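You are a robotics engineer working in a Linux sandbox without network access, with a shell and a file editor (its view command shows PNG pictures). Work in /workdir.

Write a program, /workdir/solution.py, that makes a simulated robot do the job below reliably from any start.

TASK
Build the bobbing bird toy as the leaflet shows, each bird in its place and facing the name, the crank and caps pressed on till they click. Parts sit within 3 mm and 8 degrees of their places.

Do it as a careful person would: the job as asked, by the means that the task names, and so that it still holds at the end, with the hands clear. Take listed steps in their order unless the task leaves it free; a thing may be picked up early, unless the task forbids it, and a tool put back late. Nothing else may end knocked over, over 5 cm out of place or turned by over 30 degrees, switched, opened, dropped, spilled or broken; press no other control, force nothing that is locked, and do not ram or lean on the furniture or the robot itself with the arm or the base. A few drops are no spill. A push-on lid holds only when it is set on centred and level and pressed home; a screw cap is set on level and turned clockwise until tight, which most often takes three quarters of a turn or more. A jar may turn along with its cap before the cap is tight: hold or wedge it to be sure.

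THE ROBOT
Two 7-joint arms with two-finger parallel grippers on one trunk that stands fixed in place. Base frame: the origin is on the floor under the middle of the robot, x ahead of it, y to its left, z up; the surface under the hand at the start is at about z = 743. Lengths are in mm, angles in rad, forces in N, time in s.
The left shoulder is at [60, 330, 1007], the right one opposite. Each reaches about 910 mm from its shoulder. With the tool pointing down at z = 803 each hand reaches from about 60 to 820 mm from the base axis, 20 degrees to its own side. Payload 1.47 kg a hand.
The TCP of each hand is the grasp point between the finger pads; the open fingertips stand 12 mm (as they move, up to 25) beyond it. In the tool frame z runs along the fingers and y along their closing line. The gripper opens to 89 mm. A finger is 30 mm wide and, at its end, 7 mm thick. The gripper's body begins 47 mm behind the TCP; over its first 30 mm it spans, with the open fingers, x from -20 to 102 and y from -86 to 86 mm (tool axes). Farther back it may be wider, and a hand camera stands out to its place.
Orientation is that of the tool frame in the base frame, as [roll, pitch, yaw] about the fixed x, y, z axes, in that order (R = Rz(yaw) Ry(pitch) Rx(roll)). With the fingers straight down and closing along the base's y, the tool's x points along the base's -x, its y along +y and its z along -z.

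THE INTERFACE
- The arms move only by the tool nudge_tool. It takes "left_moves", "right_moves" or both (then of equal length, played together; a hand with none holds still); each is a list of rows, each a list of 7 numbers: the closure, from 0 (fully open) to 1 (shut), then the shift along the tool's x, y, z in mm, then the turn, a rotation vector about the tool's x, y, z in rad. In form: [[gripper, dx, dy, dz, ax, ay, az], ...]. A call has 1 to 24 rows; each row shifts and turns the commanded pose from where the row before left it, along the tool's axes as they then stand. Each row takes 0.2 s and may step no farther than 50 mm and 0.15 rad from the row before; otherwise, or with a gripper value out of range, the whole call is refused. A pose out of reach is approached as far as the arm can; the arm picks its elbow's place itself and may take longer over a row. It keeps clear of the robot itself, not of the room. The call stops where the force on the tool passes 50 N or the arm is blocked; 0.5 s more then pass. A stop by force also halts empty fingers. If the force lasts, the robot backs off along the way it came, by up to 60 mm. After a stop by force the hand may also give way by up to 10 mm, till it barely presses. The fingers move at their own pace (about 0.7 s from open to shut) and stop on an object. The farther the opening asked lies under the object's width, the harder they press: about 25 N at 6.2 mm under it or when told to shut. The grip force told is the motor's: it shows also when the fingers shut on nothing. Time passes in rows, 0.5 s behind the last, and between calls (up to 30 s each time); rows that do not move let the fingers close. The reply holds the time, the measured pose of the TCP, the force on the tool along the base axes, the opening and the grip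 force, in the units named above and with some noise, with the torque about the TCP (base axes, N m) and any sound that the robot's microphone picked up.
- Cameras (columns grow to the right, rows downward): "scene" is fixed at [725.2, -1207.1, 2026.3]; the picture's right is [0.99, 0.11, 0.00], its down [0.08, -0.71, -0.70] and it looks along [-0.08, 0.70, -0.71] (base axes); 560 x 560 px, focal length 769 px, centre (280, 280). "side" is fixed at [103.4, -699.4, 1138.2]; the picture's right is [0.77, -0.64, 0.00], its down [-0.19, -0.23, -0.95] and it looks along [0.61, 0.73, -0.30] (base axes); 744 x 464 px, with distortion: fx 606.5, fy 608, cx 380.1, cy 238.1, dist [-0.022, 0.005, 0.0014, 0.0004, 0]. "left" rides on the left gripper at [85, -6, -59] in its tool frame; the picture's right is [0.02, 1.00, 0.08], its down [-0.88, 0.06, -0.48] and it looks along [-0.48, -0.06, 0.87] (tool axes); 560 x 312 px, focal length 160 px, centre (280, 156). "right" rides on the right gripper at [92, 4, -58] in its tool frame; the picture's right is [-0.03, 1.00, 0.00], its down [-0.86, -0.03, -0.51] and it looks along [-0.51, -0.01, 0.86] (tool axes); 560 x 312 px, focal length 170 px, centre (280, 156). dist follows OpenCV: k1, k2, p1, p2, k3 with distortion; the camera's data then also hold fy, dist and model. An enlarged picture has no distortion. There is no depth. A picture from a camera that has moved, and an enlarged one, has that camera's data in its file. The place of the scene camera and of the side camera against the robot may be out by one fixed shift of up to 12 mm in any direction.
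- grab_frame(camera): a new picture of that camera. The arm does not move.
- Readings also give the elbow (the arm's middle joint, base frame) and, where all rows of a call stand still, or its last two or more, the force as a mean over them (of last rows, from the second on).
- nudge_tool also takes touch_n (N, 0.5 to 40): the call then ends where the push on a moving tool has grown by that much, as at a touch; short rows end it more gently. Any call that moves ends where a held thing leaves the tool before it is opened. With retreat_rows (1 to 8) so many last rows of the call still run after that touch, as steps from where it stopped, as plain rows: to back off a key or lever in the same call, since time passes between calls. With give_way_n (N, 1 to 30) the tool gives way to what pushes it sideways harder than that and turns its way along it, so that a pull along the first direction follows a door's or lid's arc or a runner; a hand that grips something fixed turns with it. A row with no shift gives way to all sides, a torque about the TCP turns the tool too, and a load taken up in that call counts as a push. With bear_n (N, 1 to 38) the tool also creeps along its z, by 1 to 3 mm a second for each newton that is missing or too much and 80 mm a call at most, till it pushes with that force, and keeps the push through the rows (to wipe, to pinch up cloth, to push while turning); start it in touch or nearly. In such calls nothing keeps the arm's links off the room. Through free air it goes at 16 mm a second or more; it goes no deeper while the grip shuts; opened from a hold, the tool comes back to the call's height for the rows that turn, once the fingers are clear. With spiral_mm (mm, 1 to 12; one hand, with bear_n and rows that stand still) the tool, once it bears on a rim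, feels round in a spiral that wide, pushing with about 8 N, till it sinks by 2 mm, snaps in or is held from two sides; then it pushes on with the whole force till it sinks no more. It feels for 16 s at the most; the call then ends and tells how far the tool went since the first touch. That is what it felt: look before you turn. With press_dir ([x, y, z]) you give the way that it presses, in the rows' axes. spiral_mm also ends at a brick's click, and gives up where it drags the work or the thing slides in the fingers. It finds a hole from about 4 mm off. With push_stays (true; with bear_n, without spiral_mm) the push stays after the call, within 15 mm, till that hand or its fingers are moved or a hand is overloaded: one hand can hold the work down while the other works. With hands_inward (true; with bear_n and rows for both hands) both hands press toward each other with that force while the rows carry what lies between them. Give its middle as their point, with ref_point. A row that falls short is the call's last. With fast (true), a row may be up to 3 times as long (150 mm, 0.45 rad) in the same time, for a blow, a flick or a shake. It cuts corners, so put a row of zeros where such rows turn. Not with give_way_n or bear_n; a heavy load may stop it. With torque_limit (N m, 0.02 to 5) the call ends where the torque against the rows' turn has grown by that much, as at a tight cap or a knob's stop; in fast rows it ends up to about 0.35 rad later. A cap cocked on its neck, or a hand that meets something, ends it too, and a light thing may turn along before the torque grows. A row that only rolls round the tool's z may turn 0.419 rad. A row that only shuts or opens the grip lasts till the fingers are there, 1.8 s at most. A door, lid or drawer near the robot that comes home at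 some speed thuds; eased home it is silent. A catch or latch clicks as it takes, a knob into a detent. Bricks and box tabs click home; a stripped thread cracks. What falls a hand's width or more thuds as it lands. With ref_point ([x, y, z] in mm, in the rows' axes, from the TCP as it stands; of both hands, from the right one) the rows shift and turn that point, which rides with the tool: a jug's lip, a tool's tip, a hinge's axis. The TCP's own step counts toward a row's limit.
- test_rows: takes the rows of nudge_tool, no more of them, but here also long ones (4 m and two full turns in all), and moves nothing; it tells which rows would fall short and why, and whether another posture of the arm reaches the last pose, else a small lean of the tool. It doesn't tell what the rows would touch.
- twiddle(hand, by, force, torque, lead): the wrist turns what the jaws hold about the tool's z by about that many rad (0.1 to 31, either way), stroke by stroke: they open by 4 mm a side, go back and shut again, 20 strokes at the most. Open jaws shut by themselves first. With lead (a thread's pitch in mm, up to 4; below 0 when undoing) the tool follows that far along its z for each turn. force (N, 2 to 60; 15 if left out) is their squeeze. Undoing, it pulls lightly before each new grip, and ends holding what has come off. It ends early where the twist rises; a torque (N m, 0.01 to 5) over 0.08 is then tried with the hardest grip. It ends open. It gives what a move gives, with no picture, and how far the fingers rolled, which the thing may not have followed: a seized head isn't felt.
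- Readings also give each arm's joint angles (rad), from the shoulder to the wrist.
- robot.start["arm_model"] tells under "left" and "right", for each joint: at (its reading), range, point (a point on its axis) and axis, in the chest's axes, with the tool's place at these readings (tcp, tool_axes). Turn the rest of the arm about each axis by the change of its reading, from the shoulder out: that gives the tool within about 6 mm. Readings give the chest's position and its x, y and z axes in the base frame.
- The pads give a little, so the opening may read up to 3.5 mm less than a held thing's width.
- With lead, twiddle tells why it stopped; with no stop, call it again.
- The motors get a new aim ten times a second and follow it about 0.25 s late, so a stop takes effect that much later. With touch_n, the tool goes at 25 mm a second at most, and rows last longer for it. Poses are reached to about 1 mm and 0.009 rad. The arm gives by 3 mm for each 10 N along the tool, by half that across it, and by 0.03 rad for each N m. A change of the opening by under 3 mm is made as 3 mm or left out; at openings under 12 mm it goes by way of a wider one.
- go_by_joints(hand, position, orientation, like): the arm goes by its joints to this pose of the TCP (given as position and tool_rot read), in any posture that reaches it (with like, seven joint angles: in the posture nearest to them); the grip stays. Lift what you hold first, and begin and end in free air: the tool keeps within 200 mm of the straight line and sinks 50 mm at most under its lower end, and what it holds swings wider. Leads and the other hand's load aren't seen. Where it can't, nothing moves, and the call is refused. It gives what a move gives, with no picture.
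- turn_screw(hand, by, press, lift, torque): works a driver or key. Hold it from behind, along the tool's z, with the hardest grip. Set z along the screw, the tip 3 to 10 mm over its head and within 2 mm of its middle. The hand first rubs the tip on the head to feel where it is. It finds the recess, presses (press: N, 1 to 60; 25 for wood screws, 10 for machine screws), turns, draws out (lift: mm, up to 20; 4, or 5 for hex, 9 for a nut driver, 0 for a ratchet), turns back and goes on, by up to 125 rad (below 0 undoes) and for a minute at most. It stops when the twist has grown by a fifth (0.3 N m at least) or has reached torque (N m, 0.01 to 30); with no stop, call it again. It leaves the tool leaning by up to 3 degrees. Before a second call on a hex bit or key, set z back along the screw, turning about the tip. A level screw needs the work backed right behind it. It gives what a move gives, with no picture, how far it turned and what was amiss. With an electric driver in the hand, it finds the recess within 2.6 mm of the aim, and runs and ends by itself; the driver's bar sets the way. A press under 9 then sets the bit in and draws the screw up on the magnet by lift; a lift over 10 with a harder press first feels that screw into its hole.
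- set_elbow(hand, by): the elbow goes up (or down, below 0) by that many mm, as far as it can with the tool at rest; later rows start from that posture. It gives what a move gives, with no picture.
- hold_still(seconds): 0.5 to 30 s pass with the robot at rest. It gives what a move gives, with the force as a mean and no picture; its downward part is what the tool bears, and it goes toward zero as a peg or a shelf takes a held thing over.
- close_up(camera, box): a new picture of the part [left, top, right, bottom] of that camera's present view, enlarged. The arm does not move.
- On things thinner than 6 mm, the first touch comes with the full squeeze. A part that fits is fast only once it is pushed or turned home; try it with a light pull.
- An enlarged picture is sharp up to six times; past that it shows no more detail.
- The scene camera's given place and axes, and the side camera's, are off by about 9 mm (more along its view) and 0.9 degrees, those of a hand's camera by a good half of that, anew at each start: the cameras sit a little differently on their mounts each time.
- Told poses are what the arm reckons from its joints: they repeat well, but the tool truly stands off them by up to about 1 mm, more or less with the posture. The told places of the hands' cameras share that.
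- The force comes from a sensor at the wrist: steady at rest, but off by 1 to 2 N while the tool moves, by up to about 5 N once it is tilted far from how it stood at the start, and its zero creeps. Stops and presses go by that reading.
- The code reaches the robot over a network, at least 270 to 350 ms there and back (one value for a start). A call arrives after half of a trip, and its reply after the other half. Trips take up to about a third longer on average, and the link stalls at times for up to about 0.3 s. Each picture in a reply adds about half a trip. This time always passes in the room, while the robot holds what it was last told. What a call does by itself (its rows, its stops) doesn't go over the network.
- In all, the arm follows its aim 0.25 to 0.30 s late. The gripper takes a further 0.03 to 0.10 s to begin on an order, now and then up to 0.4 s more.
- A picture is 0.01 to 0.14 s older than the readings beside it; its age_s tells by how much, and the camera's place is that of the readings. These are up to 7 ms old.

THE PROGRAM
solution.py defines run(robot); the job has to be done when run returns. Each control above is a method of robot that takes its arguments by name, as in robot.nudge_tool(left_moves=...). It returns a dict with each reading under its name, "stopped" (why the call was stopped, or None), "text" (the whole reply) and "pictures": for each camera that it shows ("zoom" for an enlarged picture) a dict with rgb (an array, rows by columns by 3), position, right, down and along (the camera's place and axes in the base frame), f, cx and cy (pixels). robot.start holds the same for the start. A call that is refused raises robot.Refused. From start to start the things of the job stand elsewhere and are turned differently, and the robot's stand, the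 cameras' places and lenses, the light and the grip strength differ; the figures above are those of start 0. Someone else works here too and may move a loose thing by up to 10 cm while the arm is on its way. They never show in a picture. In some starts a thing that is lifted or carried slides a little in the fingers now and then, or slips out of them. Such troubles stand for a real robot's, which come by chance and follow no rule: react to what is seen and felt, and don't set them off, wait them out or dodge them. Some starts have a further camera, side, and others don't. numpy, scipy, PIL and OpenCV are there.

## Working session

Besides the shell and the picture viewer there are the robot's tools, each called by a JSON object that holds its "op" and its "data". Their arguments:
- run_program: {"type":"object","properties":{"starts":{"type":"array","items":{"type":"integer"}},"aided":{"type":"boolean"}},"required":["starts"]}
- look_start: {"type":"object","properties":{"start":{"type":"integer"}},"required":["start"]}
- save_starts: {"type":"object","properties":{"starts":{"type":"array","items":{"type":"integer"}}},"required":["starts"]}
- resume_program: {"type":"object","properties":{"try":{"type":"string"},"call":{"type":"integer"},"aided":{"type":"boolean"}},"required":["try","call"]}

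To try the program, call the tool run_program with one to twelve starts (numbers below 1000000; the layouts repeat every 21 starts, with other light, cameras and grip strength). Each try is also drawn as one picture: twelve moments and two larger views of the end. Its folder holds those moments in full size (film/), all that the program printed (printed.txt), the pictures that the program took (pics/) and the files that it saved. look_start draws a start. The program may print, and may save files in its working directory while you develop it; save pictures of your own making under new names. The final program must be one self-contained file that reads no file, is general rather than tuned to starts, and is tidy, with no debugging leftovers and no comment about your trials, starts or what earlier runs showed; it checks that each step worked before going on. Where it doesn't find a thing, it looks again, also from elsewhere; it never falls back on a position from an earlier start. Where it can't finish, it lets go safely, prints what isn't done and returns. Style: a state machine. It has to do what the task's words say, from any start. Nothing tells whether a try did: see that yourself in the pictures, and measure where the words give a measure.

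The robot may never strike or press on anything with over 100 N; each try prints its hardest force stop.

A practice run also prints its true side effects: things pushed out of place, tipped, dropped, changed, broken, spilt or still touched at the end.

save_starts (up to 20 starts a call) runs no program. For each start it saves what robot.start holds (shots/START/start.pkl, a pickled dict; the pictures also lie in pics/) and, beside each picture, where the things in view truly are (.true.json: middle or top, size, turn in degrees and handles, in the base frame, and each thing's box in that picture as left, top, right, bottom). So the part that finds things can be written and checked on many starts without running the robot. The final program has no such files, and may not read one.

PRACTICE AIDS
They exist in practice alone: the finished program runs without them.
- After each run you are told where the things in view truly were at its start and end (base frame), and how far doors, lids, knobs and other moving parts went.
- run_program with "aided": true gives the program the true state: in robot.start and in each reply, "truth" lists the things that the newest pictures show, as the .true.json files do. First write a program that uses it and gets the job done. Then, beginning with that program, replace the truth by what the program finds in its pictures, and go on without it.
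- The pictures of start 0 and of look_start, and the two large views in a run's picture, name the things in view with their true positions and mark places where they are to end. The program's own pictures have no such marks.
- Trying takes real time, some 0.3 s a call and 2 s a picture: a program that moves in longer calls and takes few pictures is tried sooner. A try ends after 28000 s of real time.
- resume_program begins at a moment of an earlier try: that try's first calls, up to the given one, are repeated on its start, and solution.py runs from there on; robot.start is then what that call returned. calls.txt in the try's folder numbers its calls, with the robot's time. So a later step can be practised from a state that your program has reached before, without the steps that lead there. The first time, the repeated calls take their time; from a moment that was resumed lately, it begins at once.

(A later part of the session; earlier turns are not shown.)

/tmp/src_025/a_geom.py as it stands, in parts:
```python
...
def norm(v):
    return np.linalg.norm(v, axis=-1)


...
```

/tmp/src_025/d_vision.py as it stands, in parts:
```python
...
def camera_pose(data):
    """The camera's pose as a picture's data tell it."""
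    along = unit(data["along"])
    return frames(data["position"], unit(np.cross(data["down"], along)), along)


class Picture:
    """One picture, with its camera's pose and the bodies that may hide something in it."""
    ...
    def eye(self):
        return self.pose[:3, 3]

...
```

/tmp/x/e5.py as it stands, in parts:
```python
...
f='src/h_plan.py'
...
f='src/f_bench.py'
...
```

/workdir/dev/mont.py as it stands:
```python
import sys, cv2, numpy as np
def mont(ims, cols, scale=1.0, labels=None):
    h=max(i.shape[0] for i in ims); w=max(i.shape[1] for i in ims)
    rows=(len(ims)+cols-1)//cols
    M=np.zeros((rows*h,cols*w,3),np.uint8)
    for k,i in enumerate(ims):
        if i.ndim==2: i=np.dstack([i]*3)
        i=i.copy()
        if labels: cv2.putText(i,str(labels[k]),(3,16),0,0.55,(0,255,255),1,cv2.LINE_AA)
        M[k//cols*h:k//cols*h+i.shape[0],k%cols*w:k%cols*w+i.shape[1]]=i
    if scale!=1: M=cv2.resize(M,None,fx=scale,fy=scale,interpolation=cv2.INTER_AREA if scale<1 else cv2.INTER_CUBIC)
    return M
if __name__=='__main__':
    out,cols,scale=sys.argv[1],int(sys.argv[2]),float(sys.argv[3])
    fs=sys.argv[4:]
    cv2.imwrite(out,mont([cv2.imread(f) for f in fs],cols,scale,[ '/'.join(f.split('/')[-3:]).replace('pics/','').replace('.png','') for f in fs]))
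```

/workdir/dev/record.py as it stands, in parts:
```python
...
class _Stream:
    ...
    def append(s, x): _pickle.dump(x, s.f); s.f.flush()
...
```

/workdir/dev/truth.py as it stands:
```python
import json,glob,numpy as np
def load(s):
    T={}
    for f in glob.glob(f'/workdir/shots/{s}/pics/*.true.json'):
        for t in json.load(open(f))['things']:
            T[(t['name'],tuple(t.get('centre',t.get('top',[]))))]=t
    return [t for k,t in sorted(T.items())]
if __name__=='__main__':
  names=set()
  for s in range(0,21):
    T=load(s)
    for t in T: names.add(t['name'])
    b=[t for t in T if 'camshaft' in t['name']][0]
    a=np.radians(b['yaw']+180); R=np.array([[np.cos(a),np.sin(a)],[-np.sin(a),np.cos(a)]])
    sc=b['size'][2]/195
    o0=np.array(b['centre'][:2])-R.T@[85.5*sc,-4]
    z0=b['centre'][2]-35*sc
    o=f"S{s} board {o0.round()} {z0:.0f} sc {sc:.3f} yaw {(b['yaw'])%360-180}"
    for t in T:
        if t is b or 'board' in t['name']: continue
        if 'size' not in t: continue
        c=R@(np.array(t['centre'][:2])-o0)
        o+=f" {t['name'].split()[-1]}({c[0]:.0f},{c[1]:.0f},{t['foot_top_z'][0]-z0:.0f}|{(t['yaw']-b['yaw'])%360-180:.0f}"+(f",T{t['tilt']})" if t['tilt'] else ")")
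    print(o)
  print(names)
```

```bash
cd /workdir && cat /tmp/chk.py | cut -c1-400; echo ------; cat /tmp/meas.py; echo ------; cat /tmp/order.py; ls runs/025_start165; ls runs/025_start165/film; ls runs/025_start165/pics | head -20; head -30 runs/025_start171/calls.txt | cut -c1-200
```

```text
import numpy as np
# frame(x,y,z,yaw), shaft, deck, crank, caps, rods, birds(with yaw), from the reported end truth
D={106:((652,103,789,-52),(653,100,786),(652,103,818),(715,22,785),[(715,52,835),(617,176,835)],[(623,140,830),(652,103,826),(680,66,826)],[(626,141,871,-52),(655,105,867,-52),(681,67,867,-52)]),
107:((588,33,799,-78),(589,30,795),(588,33,829),(611,-71,795),[(590,118,847),(624,-43,847)],[(589,33,838),(598,-14,838),(577,81,842)],[(578,81,885,-78),(591,33,880,-78),(599,-14,880,-78)]),
108:((630,-27,796,-86),(631,-30,792),(631,-27,826),(638,-136,791),[(644,58,845),(655,-109,845)],[(631,-27,835),(627,22,840),(633,-76,835)],[(627,22,883,-86),(634,-27,878,-86),(635,-76,878,-87)]),
111:((666,78,804,-77),(667,75,800),(666,77,833),(690,-25,800),[(666,161,851),(702,3,851)],[(654,123,846),(666,77,842),(676,31,842)],[(655,123,888,-77),(668,78,884,-77),(677,31,883,-77)]),
113:((650,63,805,-101),(649,59,801),(650,62,835),(629,-46,800),[(686,142,854),(653,-24,854)],[(660,112,849),(640,13,844),(651,62,844)],[(663,111,893,-101),(654,62,888,-101),(642,13,888,-101)]),
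114:((549,-96,808,-79),(549,-99,805),(549,-96,838),(570,-203,804),[(552,-10,857),(584,-174,857)],[(540,-48,852),(549,-96,847),(558,-144,847)],[(543,-47,895,-79),(553,-95,890,-79),(560,-144,890,-79)]),
117:((652,12,811,90),(652,15,807),(652,11,841),(651,120,806),[(633,-71,859),(632,94,859)],[(653,-37,854),(651,11,850),(652,60,849)],[(652,-37,897,90),(649,11,892,90),(650,60,892,90)]),
122:((574,-98,802,57),(575,-95,798),(574,-98,831),(631,-10,797),[(602,-20,849),(514,-155,849)],[(600,-58,839),(548,-138,844),(573,-98,839)],[(548,-137,886,57),(571,-96,881,57),(600,-57,881,57)]),
123:((586,-27,803,-90),(587,-31,800),(587,-28,832),(587,-133,799),[(605,53,850),(606,-108,850)],[(587,-27,841),(586,20,845),(587,-75,841)],[(587,20,887,-90),(590,-28,883,-90),(588,-75,883,-90)]),
125:((553,151,800,107),(551,154,797),(553,151,829),(522,250,796),[(512,222,846),(558,71,846)],[(553,151,837),(540,196,837),(567,107,842)],[(566,107,882,107),(550,151,878,107),(538,196,878,107)])}
ph=2.92*np.sin(np.radians([90,210,330])); xs=(-48.82,0,48.82); z0=(98.3+1.45)/2-1.5
N=np.array([(3.9,0,44.05),(0,0,78.9),(108.7,0,44.05),(-82.95,19.5,97.95),(82.95,19.5,97.95)]+[(x,0,60.4+p+29.2) for x,p in zip(xs,ph)]+[(x,2.4,60.4+p+47.4+24.5) for x,p in zip(xs,ph)])-(0,0,49.15)
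for s,(f,sh,dk,cr,caps,rods,birds) in D.items():
    a=np.radians(f[3]); R=np.array([[np.cos(a),np.sin(a),0],[-np.sin(a),np.cos(a),0],[0,0,1]]); L=lambda P:sorted((R@(np.array(p[:3])-f[:3]) for p in P),key=lambda p:p[0])
    P=np.array(L([sh])+L([dk])+L([cr])+L(caps)+L(rods)+L(birds)); k=(P*N).sum()/(N*N).sum()
    print(s,'scale %.3f'%k,np.round(np.linalg.norm(P-k*N,axis=1),1),[b[3]-f[3] for b in birds])
------
import sys,glob,json,os
sys.path.insert(0,'/workdir')
sys.dont_write_bytecode=True
from solution import *
np.set_printoptions(suppress=True,precision=1,linewidth=200)
src=open('/tmp/chk.py').read(); exec(src[:src.index('ph=')])
def load(f):
    d=json.load(open(f[:-4]+'.json')); d['rgb']=cv2.imread(f)[:,:,::-1].copy(); return d
def mosaics(ds):
    out=[]
    for d in ds:
        if out and out[-1][-1]['n']==d['n']-1 and abs(out[-1][-1]['f']-d['f'])<0.2: out[-1].append(d)
        else: out.append([d])
    res=[]
    for g in out:
        w=sum(abs(d['cy']-g[0]['cy'])<1 for d in g)
        if len(g)%w: continue
        d={**g[0],'rgb':np.vstack([np.hstack([s['rgb'] for s in g[k:k+w]]) for k in range(0,len(g),w)])}
        p=Picture(d,camera_pose(d)); p.n=d['n']; p.tiles=len(g); res.append(p)
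    return res
for s in map(int,sys.argv[1:]):
    R=f'/workdir/runs/018_start{s}/'; calls=[l.split()[-1] for l in open(R+'calls.txt')]
    fs=sorted(glob.glob(R+'pics/*_zoom.png')); ns=[i for i,c in enumerate(calls) if c=='close_up']; assert len(fs)==len(ns)
    first=next(i for i,c in enumerate(calls) if i>40 and c=='nudge_tool' and float(open(R+'calls.txt').readlines()[i].split()[1])>86)-2
    early=mosaics([dict(load(f),n=n) for f,n in zip(fs,ns) if n<first]); late=mosaics([dict(load(f),n=n) for f,n in list(zip(fs,ns))[-12:]])[-3:]
    board,scale,_=find_board(early[:2],WORK_PLACE[2]); sh=frame_shape(scale)
    pose=search(early[2:4],sh,headings(np.eye(4),range(0,180,6)),apply(board,grid((-160,100),(-240,240),6)),5)[0][1]
    cal=early[4:]; k=next(i for i in range(6,len(cal)) if cal[i].tiles==1 and cal[i].n-cal[i-1].n-cal[i-1].tiles>=2 and norm(cal[i].eye-pose[:3,3])<330)
    P=[(p,int(i>=k)) for i,p in enumerate(cal) if p.tiles==1 and norm(p.project(apply(pose,sh.centre))-p.size/2)<90 and p.f>230]
    fixes,pose,scale,found=calibrate([p for p,_ in P],[h for _,h in P],pose,scale)
    f=D[s][0]; fr=Part('frame',scale); F=turn(Z*np.radians(f[3])); F[:3,3]=*f[:2],pose[2,3]; fr.pose=F
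    steps=building_steps(fr,['red','pale','green'],scale); parts=[]
    for st in steps:
        paint=[k for k,v in BIRD_NAMES.items() if v==st.name]
        parts.append(Part('bird',scale,paint[0]) if paint else Part(st.name,scale))
    told=[p.pose for p in late]; best=None
    for fix in fixes:
        for p,t in zip(late,told): p.pose=t@fix
        fr.pose=F
        for _ in range(2): fr.pose=fit_pose(late,fr.shape,fr.pose,[10,10,1,1e-5,1e-5,.1],(4,2,1,.6),[(q.shape,st.seat) for q,st in zip(parts,steps)])
        sc=np.mean([outline_found([p],fr.shape,fr.pose,[(q.shape,st.seat) for q,st in zip(parts,steps)]) for p in late])
        if best is None or sc>best[0]: best=(sc,fix,fr.pose)
    for p,t in zip(late,told): p.pose=t@best[1]
    fr.pose=best[2]
    for q,st in zip(parts,steps): q.pose=st.seat
    for it in range(3):
        for q in [parts[2],*parts[-3:]]:
            others=[(o.shape,o.pose) for o in parts+[fr] if o is not q]
            q.pose=fit_pose(late,q.shape,q.pose,free_doubts(q.shape),(4,2,1,.6) if not it else (1,.6),others)
        whole=joined(fr,[parts[2]])
        for p in late:
            T=fit_pose([p],whole,fr.pose,[.7]*3+[.002]*3,(1.5,1,.6),[(o.shape,o.pose) for o in parts if o is not parts[2]]); p.pose=fr.pose@inv(T)@p.pose
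    print(s,'scale %.3f found %.2f %.2f'%(scale,np.median(found),best[0]),len(P))
    for q,st in list(zip(parts,steps))[-3:]:
        off=inv(st.seat)@q.pose; m=apply(off,q.shape.centre)-q.shape.centre
        print('   ',q.name,'socket',off[:3,3],'%.1f'%norm(off[:3,3]),'middle',m,'%.1f'%norm(m),'turn',np.degrees(rotvec(off)),flush=True)
    off=inv(steps[2].seat)@parts[2].pose; print('    deck',off[:3,3].round(2).tolist(),np.degrees(rotvec(off)).round(2).tolist())
    if os.environ.get('SERIES'):
        final=fr.pose; ms=mosaics([dict(load(f),n=n) for f,n in list(zip(fs,ns))[-32:]])
        for i,p in enumerate(ms[:-3]):
            if ms[i+1].n!=p.n+1 or i and ms[i-1].n==p.n-1: continue
            grp=[q for q in ms[i:i+3] if q.n-p.n<3]; told=[q.pose for q in grp]; opts=[]
            for fix in fixes:
                p.pose=told[0]@fix; fr.pose=final; parts[2].pose=steps[2].seat; whole=joined(fr,[parts[2]])
                for q,t in zip(grp,told): q.pose=t@fix
                opts.append((*best_fit([grp[-2]],whole,final,[10,10,1,.002,.002,.1],[]),fix))
            sc,fr.pose,fix=max(opts,key=lambda o:o[0])
            for q,t in zip(grp,told): q.pose=t@fix
            line='    %s %s %.2f %s'%(open(R+'calls.txt').readlines()[p.n].split()[1],'lineup' if len(grp)==3 else 'release',sc,(inv(final)@fr.pose)[:2,3])
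            for q,st in list(zip(parts,steps))[-6:]:
                if (q.kind=='rod')!=(len(grp)==3): continue
                pic=grp[-1] if grp[-1].shows(apply(st.seat,q.shape.corners)).all() else grp[-2]
                sc,T=best_fit([pic],q.shape,st.seat,st.slack,[(whole,fr.pose)]); c=q.shape.centre*(1,1,2 if q.kind=='rod' else 1); m=apply(inv(st.seat)@T,c)-c
                line+='  %s%d %.2f %s'%(q.name,steps.index(st),sc,m[:2]) if sc>0.6 else ''
            print(line,flush=True)
------
exec(open('/workdir/dev/env.py').read())
src=open('/tmp/chk.py').read(); exec(src[:src.index('ph=')])
def load(f):
    d=json.load(open(f[:-4]+'.json')); return d,cv2.imread(f)
def rect(files,P):
    out=np.zeros(P.shape[:2]+(3,),np.uint8); res=[]
    groups={}
    for f in files:
        d,im=load(f); groups.setdefault(tuple(np.round(np.array(d['position'])/8)),[]).append((d,im))
    for g in groups.values():
        o=np.zeros_like(out); m=np.zeros(P.shape[:2],bool)
        for d,im in g:
            T=camera_pose(d); L=(P-T[:3,3])@T[:3,:3]; px=(np.array([d['cx'],d['cy']])-.5+d['f']*L[...,:2]/np.maximum(L[...,2:],1e-3)).astype(np.float32)
            ok=(px[...,0]>-.6)&(px[...,1]>-.6)&(px[...,0]<im.shape[1]-.4)&(px[...,1]<im.shape[0]-.4)
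            o[ok]=cv2.remap(im,px,None,cv2.INTER_LINEAR,borderMode=cv2.BORDER_REPLICATE)[ok]; m|=ok
        res.append(((m&(o.max(-1)>45)).mean(),o))
    return res
rows=[]
for s in D:
    B,sc,T=true_board(s)
    sheet=B@shift(BOARD_HALF[0]*sc+25,0,-BOARD_THICKNESS)@turn(-Y*np.radians(58))
    u,v=np.meshgrid(np.linspace(20,-260,350),np.linspace(140,-20,200)); P=apply(sheet,np.stack([v,u,0*u],-1).reshape(-1,3)).reshape(200,350,3)
    fs=sorted(glob.glob(f'/workdir/runs/018_start{s}/pics/*_zoom.png'))
    res=rect([f for f in fs if int(os.path.basename(f)[:3])<62],P)
    a=max(res,key=lambda r:r[0]*cv2.Laplacian(r[1],cv2.CV_32F).__abs__().clip(0,20).mean())[1]
    f=D[s][0]; F=turn(Z*np.radians(f[3])); F[:3,3]=f[:3]
    u,v=np.meshgrid(np.linspace(-125,125,350),np.linspace(71,-71,200)); P=apply(F,np.stack([u,v,0*u+70],-1).reshape(-1,3)).reshape(200,350,3)
    n=int(os.path.basename(fs[-1])[:3])
    b=max(rect([f for f in fs if int(os.path.basename(f)[:3])>n-10],P),key=lambda r:r[0])[1]
    im=np.hstack([a,b]); cv2.putText(im,str(s),(4,18),0,.6,(0,255,255),2); rows.append(im)
cv2.imwrite('/tmp/order.png',np.hstack([np.vstack(rows[:5]),np.vstack(rows[5:])]))
calls.txt
film
film.png
pics
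printed.txt
solution.py
00_0s.png
01_28s.png
02_67s.png
03_90s.png
04_119s.png
05_197s.png
06_245s.png
07_347s.png
08_429s.png
09_535s.png
10_745s.png
11_815s.png
000_left.json
000_left.png
000_right.json
000_right.png
000_scene.json
000_scene.png
000_side.json
000_side.png
005_zoom.json
005_zoom.png
006_zoom.json
006_zoom.png
007_zoom.json
007_zoom.png
008_zoom.json
008_zoom.png
011_zoom.json
011_zoom.png
013_zoom.json
013_zoom.png
1 6.3 s go_by_joints
2 12.4 s go_by_joints
3 12.7 s close_up
4 13.2 s close_up
5 15.1 s close_up
6 15.6 s close_up
7 19.4 s go_by_joints
8 19.7 s close_up
9 21.9 s go_by_joints
10 22.2 s close_up
11 25.3 s go_by_joints
12 25.6 s close_up
13 28.4 s go_by_joints
14 28.6 s close_up
15 32.1 s go_by_joints
16 32.4 s close_up
17 34.4 s go_by_joints
18 34.7 s close_up
19 35.2 s close_up
20 35.6 s close_up
21 40.0 s go_by_joints
22 40.3 s close_up
23 40.8 s close_up
24 41.2 s close_up
25 44.0 s go_by_joints
26 44.3 s close_up
27 44.7 s close_up
28 45.2 s close_up
29 45.6 s close_up
30 46.1 s close_up
```

View /workdir/runs/025_start165/film.png

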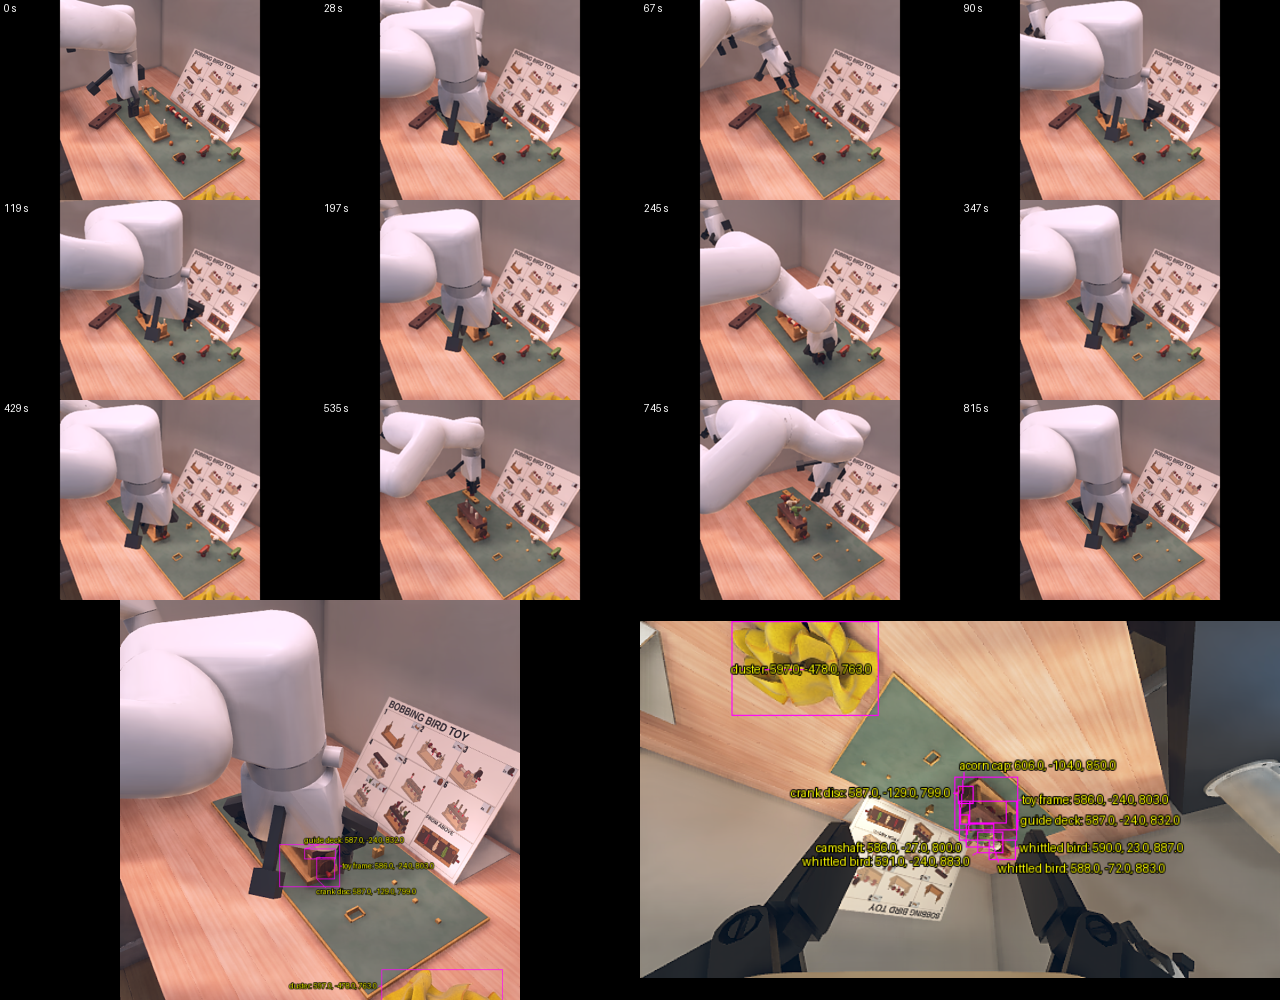

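```bash
cd /workdir && cp /tmp/chk.py /tmp/chk018.py && python - <<'EOF'
src=open('/tmp/chk018.py').read()
D='''import numpy as np
D={161:((571,-25,789,-102),(570,-28,786),(571,-25,818),(549,-128,785),[(573,-108,836),(606,50,836)],[(571,-25,827),(581,21,831),(561,-71,827)],[(585,20,873,-102),(575,-25,869,-102),(562,-72,869,-102)]),
162:((598,-5,795,-92),(597,-9,792),(598,-5,824),(594,-111,791),[(619,76,842),(614,-86,842)],[(599,42,837),(596,-53,833),(598,-5,833)],[(600,42,879,-92),(601,-5,875,-91),(597,-53,875,-92)]),
163:((617,52,794,-89),(617,48,790),(618,51,824),(619,-60,789),[(636,137,843),(639,-33,843)],[(618,1,833),(617,101,838),(618,51,833)],[(618,101,882,-89),(622,51,877,-89),(621,1,877,-89)]),
164:((576,-99,802,58),(578,-96,798),(576,-99,831),(632,-9,797),[(602,-20,849),(517,-157,849)],[(552,-139,844),(602,-58,839),(576,-99,839)],[(550,-139,885,58),(573,-97,881,58),(600,-57,881,58)]),
165:((586,-24,803,-89.5),(586,-27,800),(587,-24,832),(587,-129,799),[(606,-104,850),(604.5,56.5,850)],[(587,23,845),(587,-24,841),(587,-72,841)],[(590,23,887,-90),(591,-24,883,-90),(588,-72,883,-90)]),
166:((560,-32,789,-108),(559,-35,786),(560,-32,818),(528,-131,785),[(602,38,836),(554,-114,836)],[(561,-33,827),(575,12,831),(546,-77,827)],[(578,11,872,-108),(565,-34,868,-108),(548,-77,868,-108)]),
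167:((552,151,800,108),(551,154,797),(552,151,829),(521,250,796),[(558,71,846),(510,221,846)],[(552,151,837),(565,107,842),(538,195,837)],[(562,106,882,108),(548,150,878,108),(536,195,878,107)]),
168:((615,-109,803,88),(615,-106,799),(615,-109,832),(618,-3,798),[(598,-27,850),(593,-189,850)],[(616,-61,841),(614,-157,845),(614,-109,840)],[(612,-157,887,89),(610,-109,882,88),(613,-61,883,88)]),
169:((656,103,789,-52),(658,100,786),(656,103,818),(720,22,785),[(719,52,835),(622,176,835)],[(628,140,830),(657,103,826),(685,67,826)],[(631,142,871,-51),(660,105,867,-52),(687,69,867,-52)]),
170:((587,36,799,-78),(588,32,795),(587,35,829),(609,-69,795),[(590,120,847),(623,-41,847)],[(577,82,842),(597,-12,838),(587,35,838)],[(578,82,885,-78),(588,35,880,-78),(598,-12,880,-78)]),
171:((631,-22,796,-86),(632,-25,792),(631,-21,826),(639,-131,791),[(645,63,845),(657,-103,845)],[(632,-21,835),(627,28,840),(634,-70,835)],[(629,27,883,-86),(634,-21,878,-86),(635,-70,878,-86)]),
172:((550,-49,797,-91),(550,-53,793),(551,-49,827),(548,-158,792),[(568,-133,846),(572,34,846)],[(551,0,841),(551,-49,836),(549,-99,836)],[(552,0,884,-91),(553,-49,879,-92),(549,-99,879,-92)])}
'''
open('/tmp/chk.py','w').write(D+src[src.index('ph='):]+"print('(165: its second cap was not reported; that entry is a placeholder, not a measurement)')\n")
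EOF
python /tmp/chk.py; sed -i 's/018_start/025_start/' /tmp/order.py /tmp/meas.py; sed -i 's/rows\[:5\]/rows[:6]/; s/rows\[5:\]/rows[6:]/' /tmp/order.py; python /tmp/order.py; ls runs/025_start165/pics/*_zoom.png | tail -14
```

```text
161 scale 0.972 [2.1 0.1 1.  0.5 0.5 0.5 0.1 0.5 2.1 1.9 1.5] [0, 0, 0]
162 scale 0.975 [2.2 0.  1.  1.3 0.7 0.9 0.  0.6 2.1 0.8 1.8] [0, 1, 0]
163 scale 1.021 [1.2 1.5 1.1 1.  1.2 1.2 1.6 1.4 1.1 2.8 1.4] [0, 0, 0]
164 scale 0.970 [1.  0.1 0.6 0.5 1.  1.1 0.8 1.5 1.6 1.3 1.1] [0, 0, 0]
165 scale 0.972 [2.1 1.  1.1 0.5 0.7 1.5 1.  0.8 2.2 2.7 1.1] [-0.5, -0.5, -0.5]
166 scale 0.962 [2.  0.4 1.1 0.5 0.9 0.9 1.5 0.8 1.6 3.1 0.6] [0, 0, 0]
167 scale 0.952 [1.9 0.7 1.4 1.2 0.8 1.6 0.1 0.4 2.2 1.9 0.8] [0, 0, -1]
168 scale 0.975 [1.3 0.  0.7 0.6 1.1 0.8 1.4 0.8 1.1 2.7 1.4] [1, 0, 0]
169 scale 0.950 [1.9 0.7 1.  0.6 0.5 0.7 1.  0.7 2.1 2.3 1.4] [1, 0, 0]
170 scale 0.990 [1.1 1.1 1.2 1.3 0.7 1.3 1.1 0.8 2.3 2.  1.8] [0, 0, 0]
171 scale 1.005 [1.6 1.  0.4 0.6 1.  1.3 1.4 1.  1.1 1.  2. ] [0, 0, 0]
172 scale 1.007 [1.1 1.  0.5 0.9 0.3 0.4 1.  0.9 1.3 0.6 2.7] [0, -1, -1]
(165: its second cap was not reported; that entry is a placeholder, not a measurement)
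runs/025_start165/pics/474_zoom.png
runs/025_start165/pics/478_zoom.png
runs/025_start165/pics/480_zoom.png
runs/025_start165/pics/484_zoom.png
runs/025_start165/pics/491_zoom.png
runs/025_start165/pics/492_zoom.png
runs/025_start165/pics/497_zoom.png
runs/025_start165/pics/498_zoom.png
runs/025_start165/pics/500_zoom.png
runs/025_start165/pics/501_zoom.png
runs/025_start165/pics/503_zoom.png
runs/025_start165/pics/504_zoom.png
runs/025_start165/pics/507_zoom.png
runs/025_start165/pics/509_zoom.png
```

View /tmp/order.png

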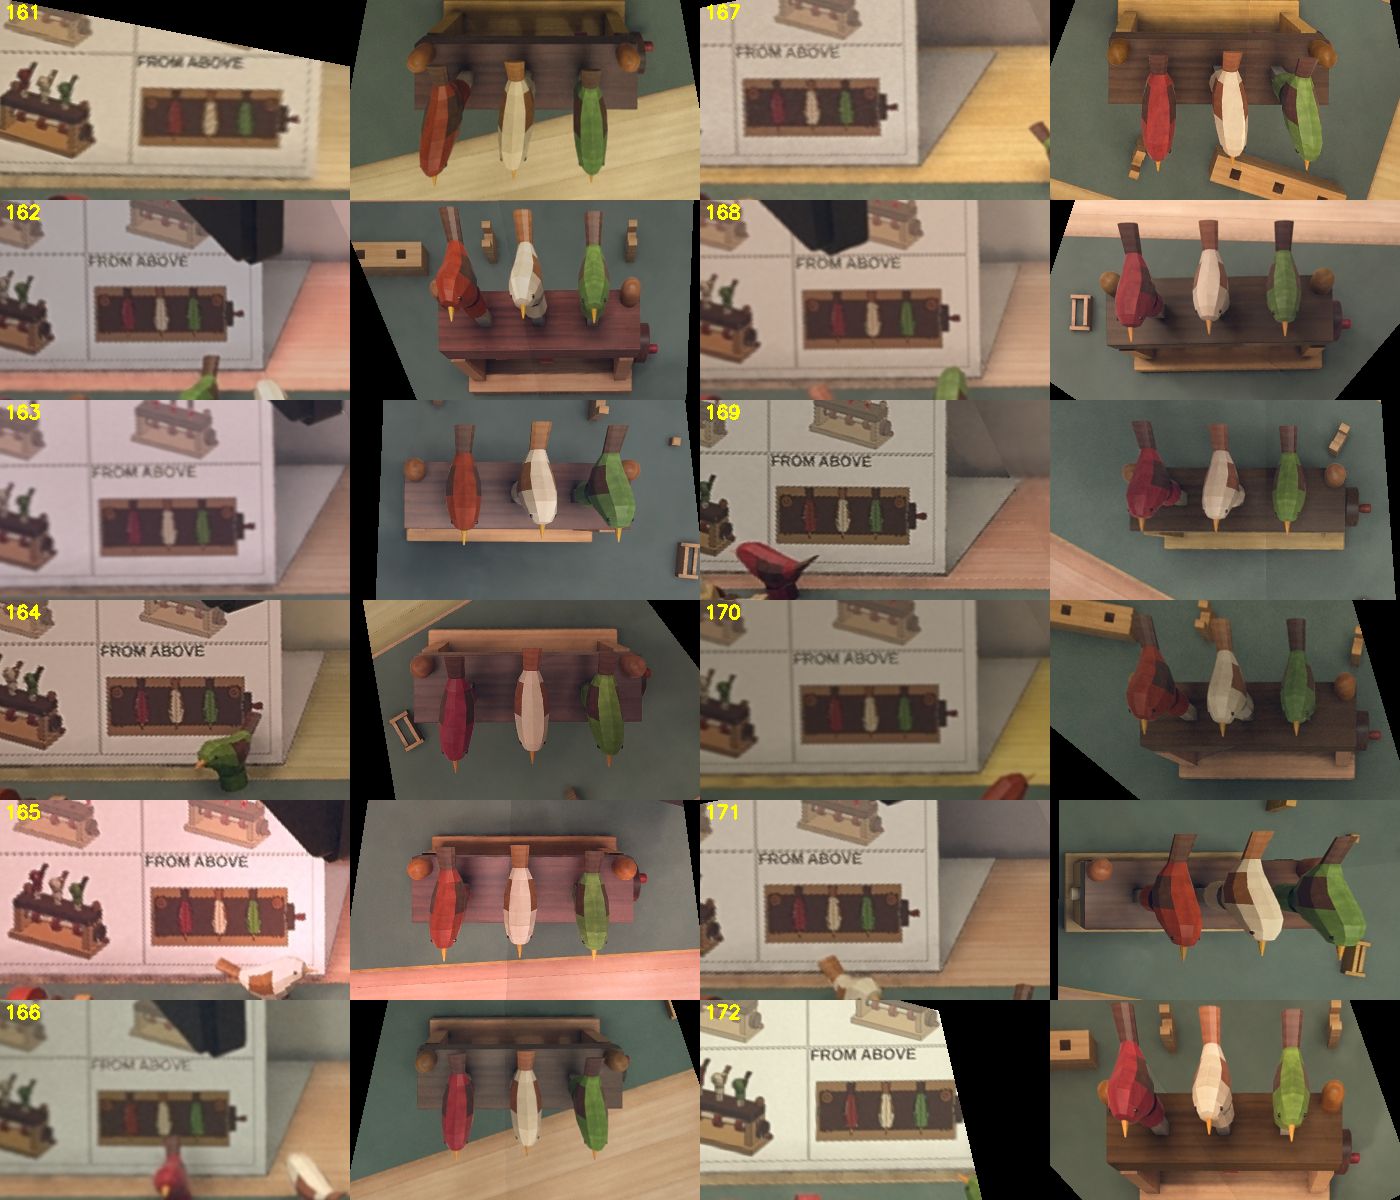

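```bash
cd /workdir && python dev/mont.py /tmp/m165.png 3 0.75 runs/025_start165/pics/{497,500,503,498,501,504}_zoom.png; tail -32 runs/025_start166/calls.txt | tr '\n' ';'
```

```text
336 614.8 s nudge_tool;337 618.1 s go_by_joints;338 618.5 s close_up;339 622.5 s nudge_tool;340 624.0 s nudge_tool;341 625.1 s nudge_tool;342 626.2 s nudge_tool;343 627.2 s nudge_tool;344 628.7 s nudge_tool;345 631.1 s nudge_tool;346 631.4 s close_up;347 632.0 s close_up;348 635.5 s go_by_joints;349 636.8 s nudge_tool;350 640.0 s go_by_joints;351 640.3 s close_up;352 640.8 s close_up;353 645.5 s go_by_joints;354 645.8 s close_up;355 646.3 s close_up;356 649.2 s go_by_joints;357 649.5 s close_up;358 650.0 s close_up;359 652.4 s nudge_tool;360 655.3 s go_by_joints;361 656.9 s nudge_tool;362 657.3 s close_up;363 661.1 s go_by_joints;364 661.4 s close_up;365 663.0 s nudge_tool;366 665.5 s nudge_tool;367 667.7 s go_by_joints;
```

View /tmp/m165.png

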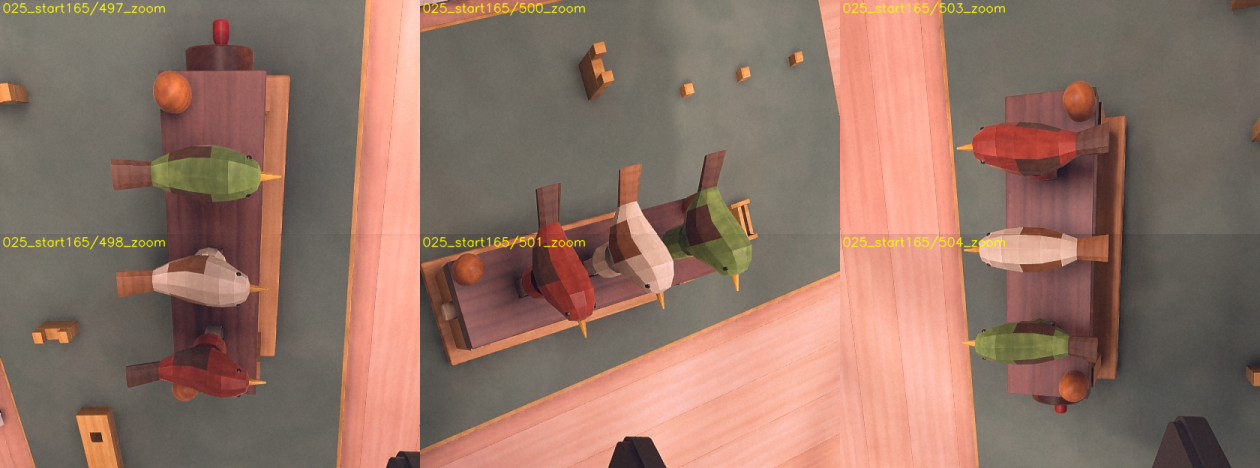

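```bash
cd /workdir && cat > /tmp/fin.py <<'EOF'
import sys; sys.dont_write_bytecode=True
exec(open('/workdir/dev/env.py').read())
cv2.setNumThreads(1)
def load(f):
    d=json.load(open(f[:-4]+'.json')); d['file']=f; return d
def mosaics(ds):
    out=[]
    for d in ds:
        if out and out[-1][-1]['n']==d['n']-1 and abs(out[-1][-1]['f']-d['f'])<0.2 and norm(np.subtract(out[-1][-1]['position'],d['position']))<5: out[-1].append(d)
        else: out.append([d])
    res=[]
    for g in out:
        w=sum(abs(d['cy']-g[0]['cy'])<1 for d in g)
        if len(g)%w: continue
        d={**g[0],'rgb':np.vstack([np.hstack([cv2.imread(s['file'])[:,:,::-1] for s in g[k:k+w]]) for k in range(0,len(g),w)])}
        p=Picture(d,camera_pose(d)); p.n=d['n']; p.tiles=len(g); p.d=g[0]; res.append(p)
    return res
def zooms(R):
    calls=[l.split()[-1] for l in open(R+'calls.txt')]
    fs=sorted(glob.glob(R+'pics/*_zoom.png'),key=lambda f:int(os.path.basename(f).split('_')[0])); ns=[i for i,c in enumerate(calls) if c=='close_up']; assert len(fs)==len(ns)
    return [dict(load(f),n=n) for f,n in zip(fs,ns)]
EOF
python - <<'EOF'
exec(open('/tmp/fin.py').read())
Z_=zooms('/workdir/runs/025_start171/')
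print(Z_[0])
for p in mosaics([d for d in Z_ if d['n']<200]): print(p.n,p.tiles,round(p.f),p.eye.round())
EOF
```

```text
{'position': [356.8, 395.9, 1081.1], 'right': [0.7025, 0.7097, -0.0522], 'down': [0.5178, -0.4595, 0.7217], 'along': [0.4882, -0.534, -0.6902], 'f': 198.2, 'cx': 230.8, 'cy': 224.2, 'age_s': 0.018, 'file': '/workdir/runs/025_start171/pics/005_zoom.png', 'n': 2}
2 1 198 [ 357.  396. 1081.]
3 1 228 [ 357. -393. 1082.]
4 1 491 [ 357.  396. 1081.]
5 1 386 [ 357. -393. 1082.]
7 1 390 [ 524.  -30. 1027.]
9 1 397 [ 642.  -82. 1038.]
11 1 359 [ 722.    5. 1025.]
13 1 462 [ 578.   43. 1036.]
15 1 232 [ 509.   43. 1011.]
17 2 466 [ 537.  279. 1086.]
19 1 437 [ 537.  279. 1086.]
21 1 469 [ 578.  -96. 1054.]
22 1 468 [ 578.  -95. 1054.]
23 1 315 [ 578.  -95. 1054.]
25 4 515 [ 688.  206. 1131.]
29 1 443 [ 688.  206. 1131.]
32 1 246 [ 502.  -32. 1015.]
34 1 353 [ 725.   -3. 1024.]
36 1 498 [ 609.  -96. 1033.]
38 1 263 [ 589.   72. 1029.]
40 1 237 [ 558.  -44. 1038.]
42 2 508 [ 454. -291. 1096.]
45 4 502 [ 576.  -48. 1078.]
49 1 362 [ 576.  -49. 1078.]
51 2 523 [ 708. -244. 1130.]
53 2 523 [ 708. -244. 1130.]
55 1 465 [ 708. -243. 1130.]
59 1 204 [ 373.  335. 1106.]
60 1 230 [ 396. -422. 1089.]
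61 1 426 [ 373.  335. 1106.]
62 1 376 [ 396. -422. 1089.]
64 1 298 [ 630.   59. 1040.]
66 1 260 [ 671.  -80. 1035.]
68 1 251 [ 706.   33. 1030.]
70 1 247 [ 541. -104. 1018.]
72 1 411 [ 515.  -31. 1024.]
74 4 474 [ 731.  255. 1115.]
78 1 560 [ 731.  254. 1115.]
80 1 499 [ 580.  142. 1133.]
81 1 498 [ 580.  142. 1133.]
82 1 479 [ 580.  142. 1133.]
84 2 478 [ 625.  -82. 1073.]
86 1 397 [ 625.  -83. 1073.]
89 1 316 [ 679.   37. 1038.]
91 1 325 [ 628. -103. 1033.]
93 1 265 [ 720.  -64. 1022.]
95 1 450 [ 571.  -89. 1032.]
97 1 352 [ 513.  -21. 1024.]
99 1 536 [ 541. -250. 1132.]
100 3 536 [ 541. -249. 1132.]
103 1 573 [ 541. -249. 1132.]
108 1 494 [ 670.  -61. 1090.]
109 1 376 [ 670.  -61. 1090.]
111 4 505 [ 622. -414. 1105.]
115 1 654 [ 622. -413. 1105.]
119 1 203 [ 399.  407. 1107.]
120 1 231 [ 372. -457. 1101.]
121 1 463 [ 399.  407. 1107.]
122 1 422 [ 372. -457. 1101.]
124 1 398 [ 662.  -79. 1037.]
126 1 507 [ 637.   60. 1038.]
128 1 235 [ 594.  -84. 1037.]
130 1 246 [ 692.   35. 1034.]
132 1 244 [ 516.  -21. 1025.]
137 1 494 [ 758.  220. 1117.]
138 1 590 [ 758.  220. 1117.]
140 2 438 [ 572.  306. 1088.]
142 1 743 [ 572.  306. 1088.]
144 2 474 [ 582.  139. 1132.]
146 1 424 [ 582.  139. 1132.]
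149 1 314 [ 658.  -51. 1044.]
151 1 440 [ 691.   63. 1026.]
153 1 402 [ 718.  -49. 1026.]
155 1 264 [ 632.   43. 1042.]
157 1 354 [ 516.  -28. 1023.]
159 2 472 [ 471. -296. 1106.]
161 2 473 [ 471. -296. 1106.]
164 2 444 [ 575.  -58. 1085.]
166 1 384 [ 575.  -58. 1085.]
168 4 545 [ 614. -322. 1132.]
175 1 225 [733.  32. 909.]
179 1 167 [739.  31. 911.]
181 1 167 [635.  67. 944.]
182 1 204 [635.  67. 944.]
189 1 207 [599.  67. 931.]
190 1 226 [599.  67. 931.]
195 1 761 [ 558. -346.  910.]
199 1 438 [ 558. -347.  909.]
```

```bash
cd /workdir && sed -n '/^class Arm/,$p' src/e_arm.py
```

```text
class Arm:
    """One arm, with its gripper and its camera. pose is where the tool is, aim where it is told to be."""

    def __init__(self, robot, side):
        start = robot.start
        self.robot, self.side, self.sign = robot, side, 1 if side == "left" else -1
        self.mirror = np.array([-self.sign, 1] * 3 + [-self.sign])
        self.shoulder = np.add(start["chest position"], start["arm_model"][side]["point"][0])
        self.lens = Picture(start["pictures"][side], camera_pose(start["pictures"][side]))
        self.closure, self.load, self.mat_tint, self.clicks = 0.0, None, 0.0, 0
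        self.mishaps = []  # tool poses at which something went wrong
        self.note(start)
        self.aim = self.pose
        self.told_mount = inv(self.pose) @ self.lens.pose
        self.set_mount(self.told_mount)

    def set_mount(self, mount):
        self.mount, self.hands = mount, {}

    def hand(self, gap):
        """The gripper's bulk at an opening, and points all over it."""
        gap = int(np.clip(round(gap), 0, WIDEST_GAP))
        if gap not in self.hands:
            bulk = hand_bulk(gap, self.mount)
            points = [solid.corners for solid in bulk.solids]
            for solid in bulk.solids:
                skin, normals = solid.skin_samples(5.5)
                points += [np.array(solid.edge_samples(8))[:, :3], solid.skin_samples(20)[0],
                           skin[(skin[:, 2] > -85) & (normals[:, 2] > -0.2)]]
            points = np.vstack(points)
            self.hands[gap] = bulk, points[bulk.distance(points) > -0.5]
        return self.hands[gap]

    def outer_points(self):
        """Points all over the gripper as it is now and over what it holds, in the tool's axes."""
        held = [apply(self.load.in_hand, self.load.shape.skin)] if self.load else []
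        return np.vstack([self.hand(self.gap)[1], *held])

    def view_from(self, tool):
        """A stand-in for the picture from a tool pose, to tell what would be in view."""
        view = copy.copy(self.lens)
        view.pose, view.screens = tool @ self.mount, [(self.hand(self.gap)[0], tool)]
        if self.load:
            view.screens.append((self.load.shape, tool @ self.load.in_hand))
        return view

    def note(self, reply):
        self.pose = shift(*reply[self.side + "_position"])
        self.pose[:3, :3] = Rotation.from_euler("xyz", reply[self.side + "_tool_rot"]).as_matrix()
        self.joints = np.array(reply[self.side + "_joint angles"]) * self.mirror
        self.force, self.gap = np.array(reply[self.side + "_ft_force"]), reply[self.side + "_finger_gap"]
        self.stopped = reply["stopped"]
        self.clicks += any(sound in str(reply.get("heard")) for sound in ("snap", "click"))
        if self.load:
            self.load.pose = self.pose @ self.load.in_hand

    def strain(self, poses, terrain=None):
        """How awkward tool poses are for the arm; infinite where its wrist would meet a terrain."""
        _, strain, wrists = solve_joints(self.shoulder, poses)
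        return np.where(terrain.clears(wrists, WRIST_RADIUS), strain, np.inf) if terrain else strain

    def raised(self, pose, level):
        """A pose lifted to at least some height, and drawn toward the shoulder if it is then too far."""
        pose = shift(0, 0, max(level - pose[2, 3], 0)) @ pose
        inward = unit((self.shoulder - pose[:3, 3]) * [1, 1, 0])
        choices = np.array([shift(*inward * step) @ pose for step in range(0, 150, 5)])
        return choices[np.argmin(np.maximum(self.strain(choices), 1))]

    def pushing(self, pose, point, force):
        """The aim that keeps the tool in a pose although the arm gives as it pushes on a point."""
        tool, contact = arm_places(self.shoulder, self.joints)[0], apply(inv(pose), point)
        levers = [apply(arm_places(self.shoulder, self.joints + step)[0], contact) - apply(tool, contact)
                  for step in np.eye(7) / 1e4]
        bent = arm_places(self.shoulder, self.joints + JOINT_GIVE * 1e4 * (levers @ force))[0]
        give = 0.15 * (force + pose[:3, 2] * (pose[:3, 2] @ force))
        twist = 3e-5 * np.cross(point - pose[:3, 3], force)
        return nudged(pose @ inv(tool) @ bent, [*give, *twist], (0, 0, 0))

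    def glide(self, *goals, pace=30.0, **options):
        """Moves in straight lines through some poses, by so many mm a row."""
        way = []
        for start, goal in zip((self.aim, *goals), goals):
            change = inv(start) @ goal
            way += straight_way(start, goal, int(max(norm(change[:3, 3]) / pace, norm(rotvec(change)) / 0.1)) + 1)
        for first in range(0, len(way), 24):
            play({self: way[first:first + 24]}, **options)
            if self.stopped:
                break

    def move_to(self, *goals, **options):
        """Glides through free air."""
        self.glide(*goals, **options)
        if self.stopped:
            raise Trouble("the %s hand was stopped: %s" % (self.side, self.stopped))

    def settle_at(self, goal, point, way):
        """Goes to a pose and trims it till a point that rides with the tool is true across a way."""
        aim = goal
        for allowed in (0.45, 0.55, 0.7, np.inf):
            self.move_to(aim, pace=10)
            error = point - apply(self.pose @ inv(goal), point)
            error -= way * (way @ error)
            LOG("settle", error, 1000 * rotvec(goal @ inv(self.pose)))
            if norm(error) < allowed:
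                break
            aim = shift(*0.8 * error) @ aim

    def rock(self, pose, point, way, radius, twist):
        """Bears lightly on a point and circles and twists round it, so that a part caught on a rim slips in."""
        bearing, across = self.pushing(pose, point, 4 * way), radius * unit(np.cross(way, X + Y + Z))
        shares = np.minimum(4 * np.sin(np.linspace(0, np.pi, 17)) ** 2, 1)
        play({self: [shift(*apply(turn(way * (0.8 * row + 2 * radius)), share * across))
                     @ turn(way * twist * share * np.sin(row * np.pi / 8), point) @ bearing
                     for row, share in enumerate(shares)]})

    def swing_to(self, goal, joints=None, splits=2):
        """Goes by the joints. A wide or refused swing is made in halves, and at last the tool is led along it."""
        joints = solve_joints(self.shoulder, goal)[0] if joints is None else joints
        way = np.array([arm_places(self.shoulder, between)[0] for between in np.linspace(self.joints, joints, 9)])
        first, middle, last = way[::4, :3, 3]
        made = False
        if norm(middle - (first + last) / 2) < 110 and middle[2] > min(first[2], last[2]) - 35:
            angles = Rotation.from_matrix(goal[:3, :3]).as_euler("xyz")
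            with suppress(self.robot.Refused):
                self.note(self.robot.go_by_joints(hand=self.side, position=goal[:3, 3].tolist(),
                                                  orientation=angles.tolist(), like=(joints * self.mirror).tolist()))
                self.aim, made = self.pose if self.stopped else goal, True
        if not made and splits:
            self.swing_to(way[4], (self.joints + joints) / 2, splits - 1)
            self.swing_to(goal, joints, splits - 1)
        elif not made:
            self.glide(*way[1:-1], goal)
        if self.stopped:
            raise Trouble("the %s hand was stopped: %s" % (self.side, self.stopped))

    def set_gap(self, gap):
        self.closure = float(np.clip(1 - gap / WIDEST_GAP, 0, 1))
        play({self: [self.aim] * 2})

    def look(self, points, detail=0.0):
        """A picture of the part of the view that holds some points, with at least so many pixels a mm."""
        lens, camera = self.lens, self.pose @ self.mount
        local = apply(inv(camera), points)
        pixels = lens.centre + 0.5 + lens.f * local[:, :2] / np.maximum(local[:, 2:], 20)
        low, high = np.clip([pixels.min(0), pixels.max(0)], 0, lens.size)
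        zoom = np.clip(detail * np.median(local[:, 2]) / lens.f, 1, 6)
        tiles = np.maximum(np.ceil((high - low) * zoom / lens.size - 0.1), 1).astype(int)
        tile = lens.size / np.clip(np.min(tiles * lens.size / np.maximum(high - low, 1)), tiles.max(), 6)
        corner = np.clip((low + high - tiles * tile) / 2, 0, np.maximum(lens.size - tiles * tile, 0))
        shots = []
        for row, column in np.ndindex(tiles[1], tiles[0]):
            left_top = corner + tile * (column, row)
            box_ = np.minimum([left_top, left_top + tile], lens.size).ravel().tolist()
            shots.append(self.robot.close_up(camera=self.side, box=box_)["pictures"]["zoom"])
        rows = [np.hstack([shot["rgb"] for shot in shots[k:k + tiles[0]]]) for k in range(0, len(shots), tiles[0])]
        tool = camera_pose(shots[0]) @ inv(self.told_mount)
        return Picture({**shots[0], "rgb": np.vstack(rows)}, tool @ self.mount,
                       [(self.hand(self.gap)[0], tool)], self.mat_tint)
```

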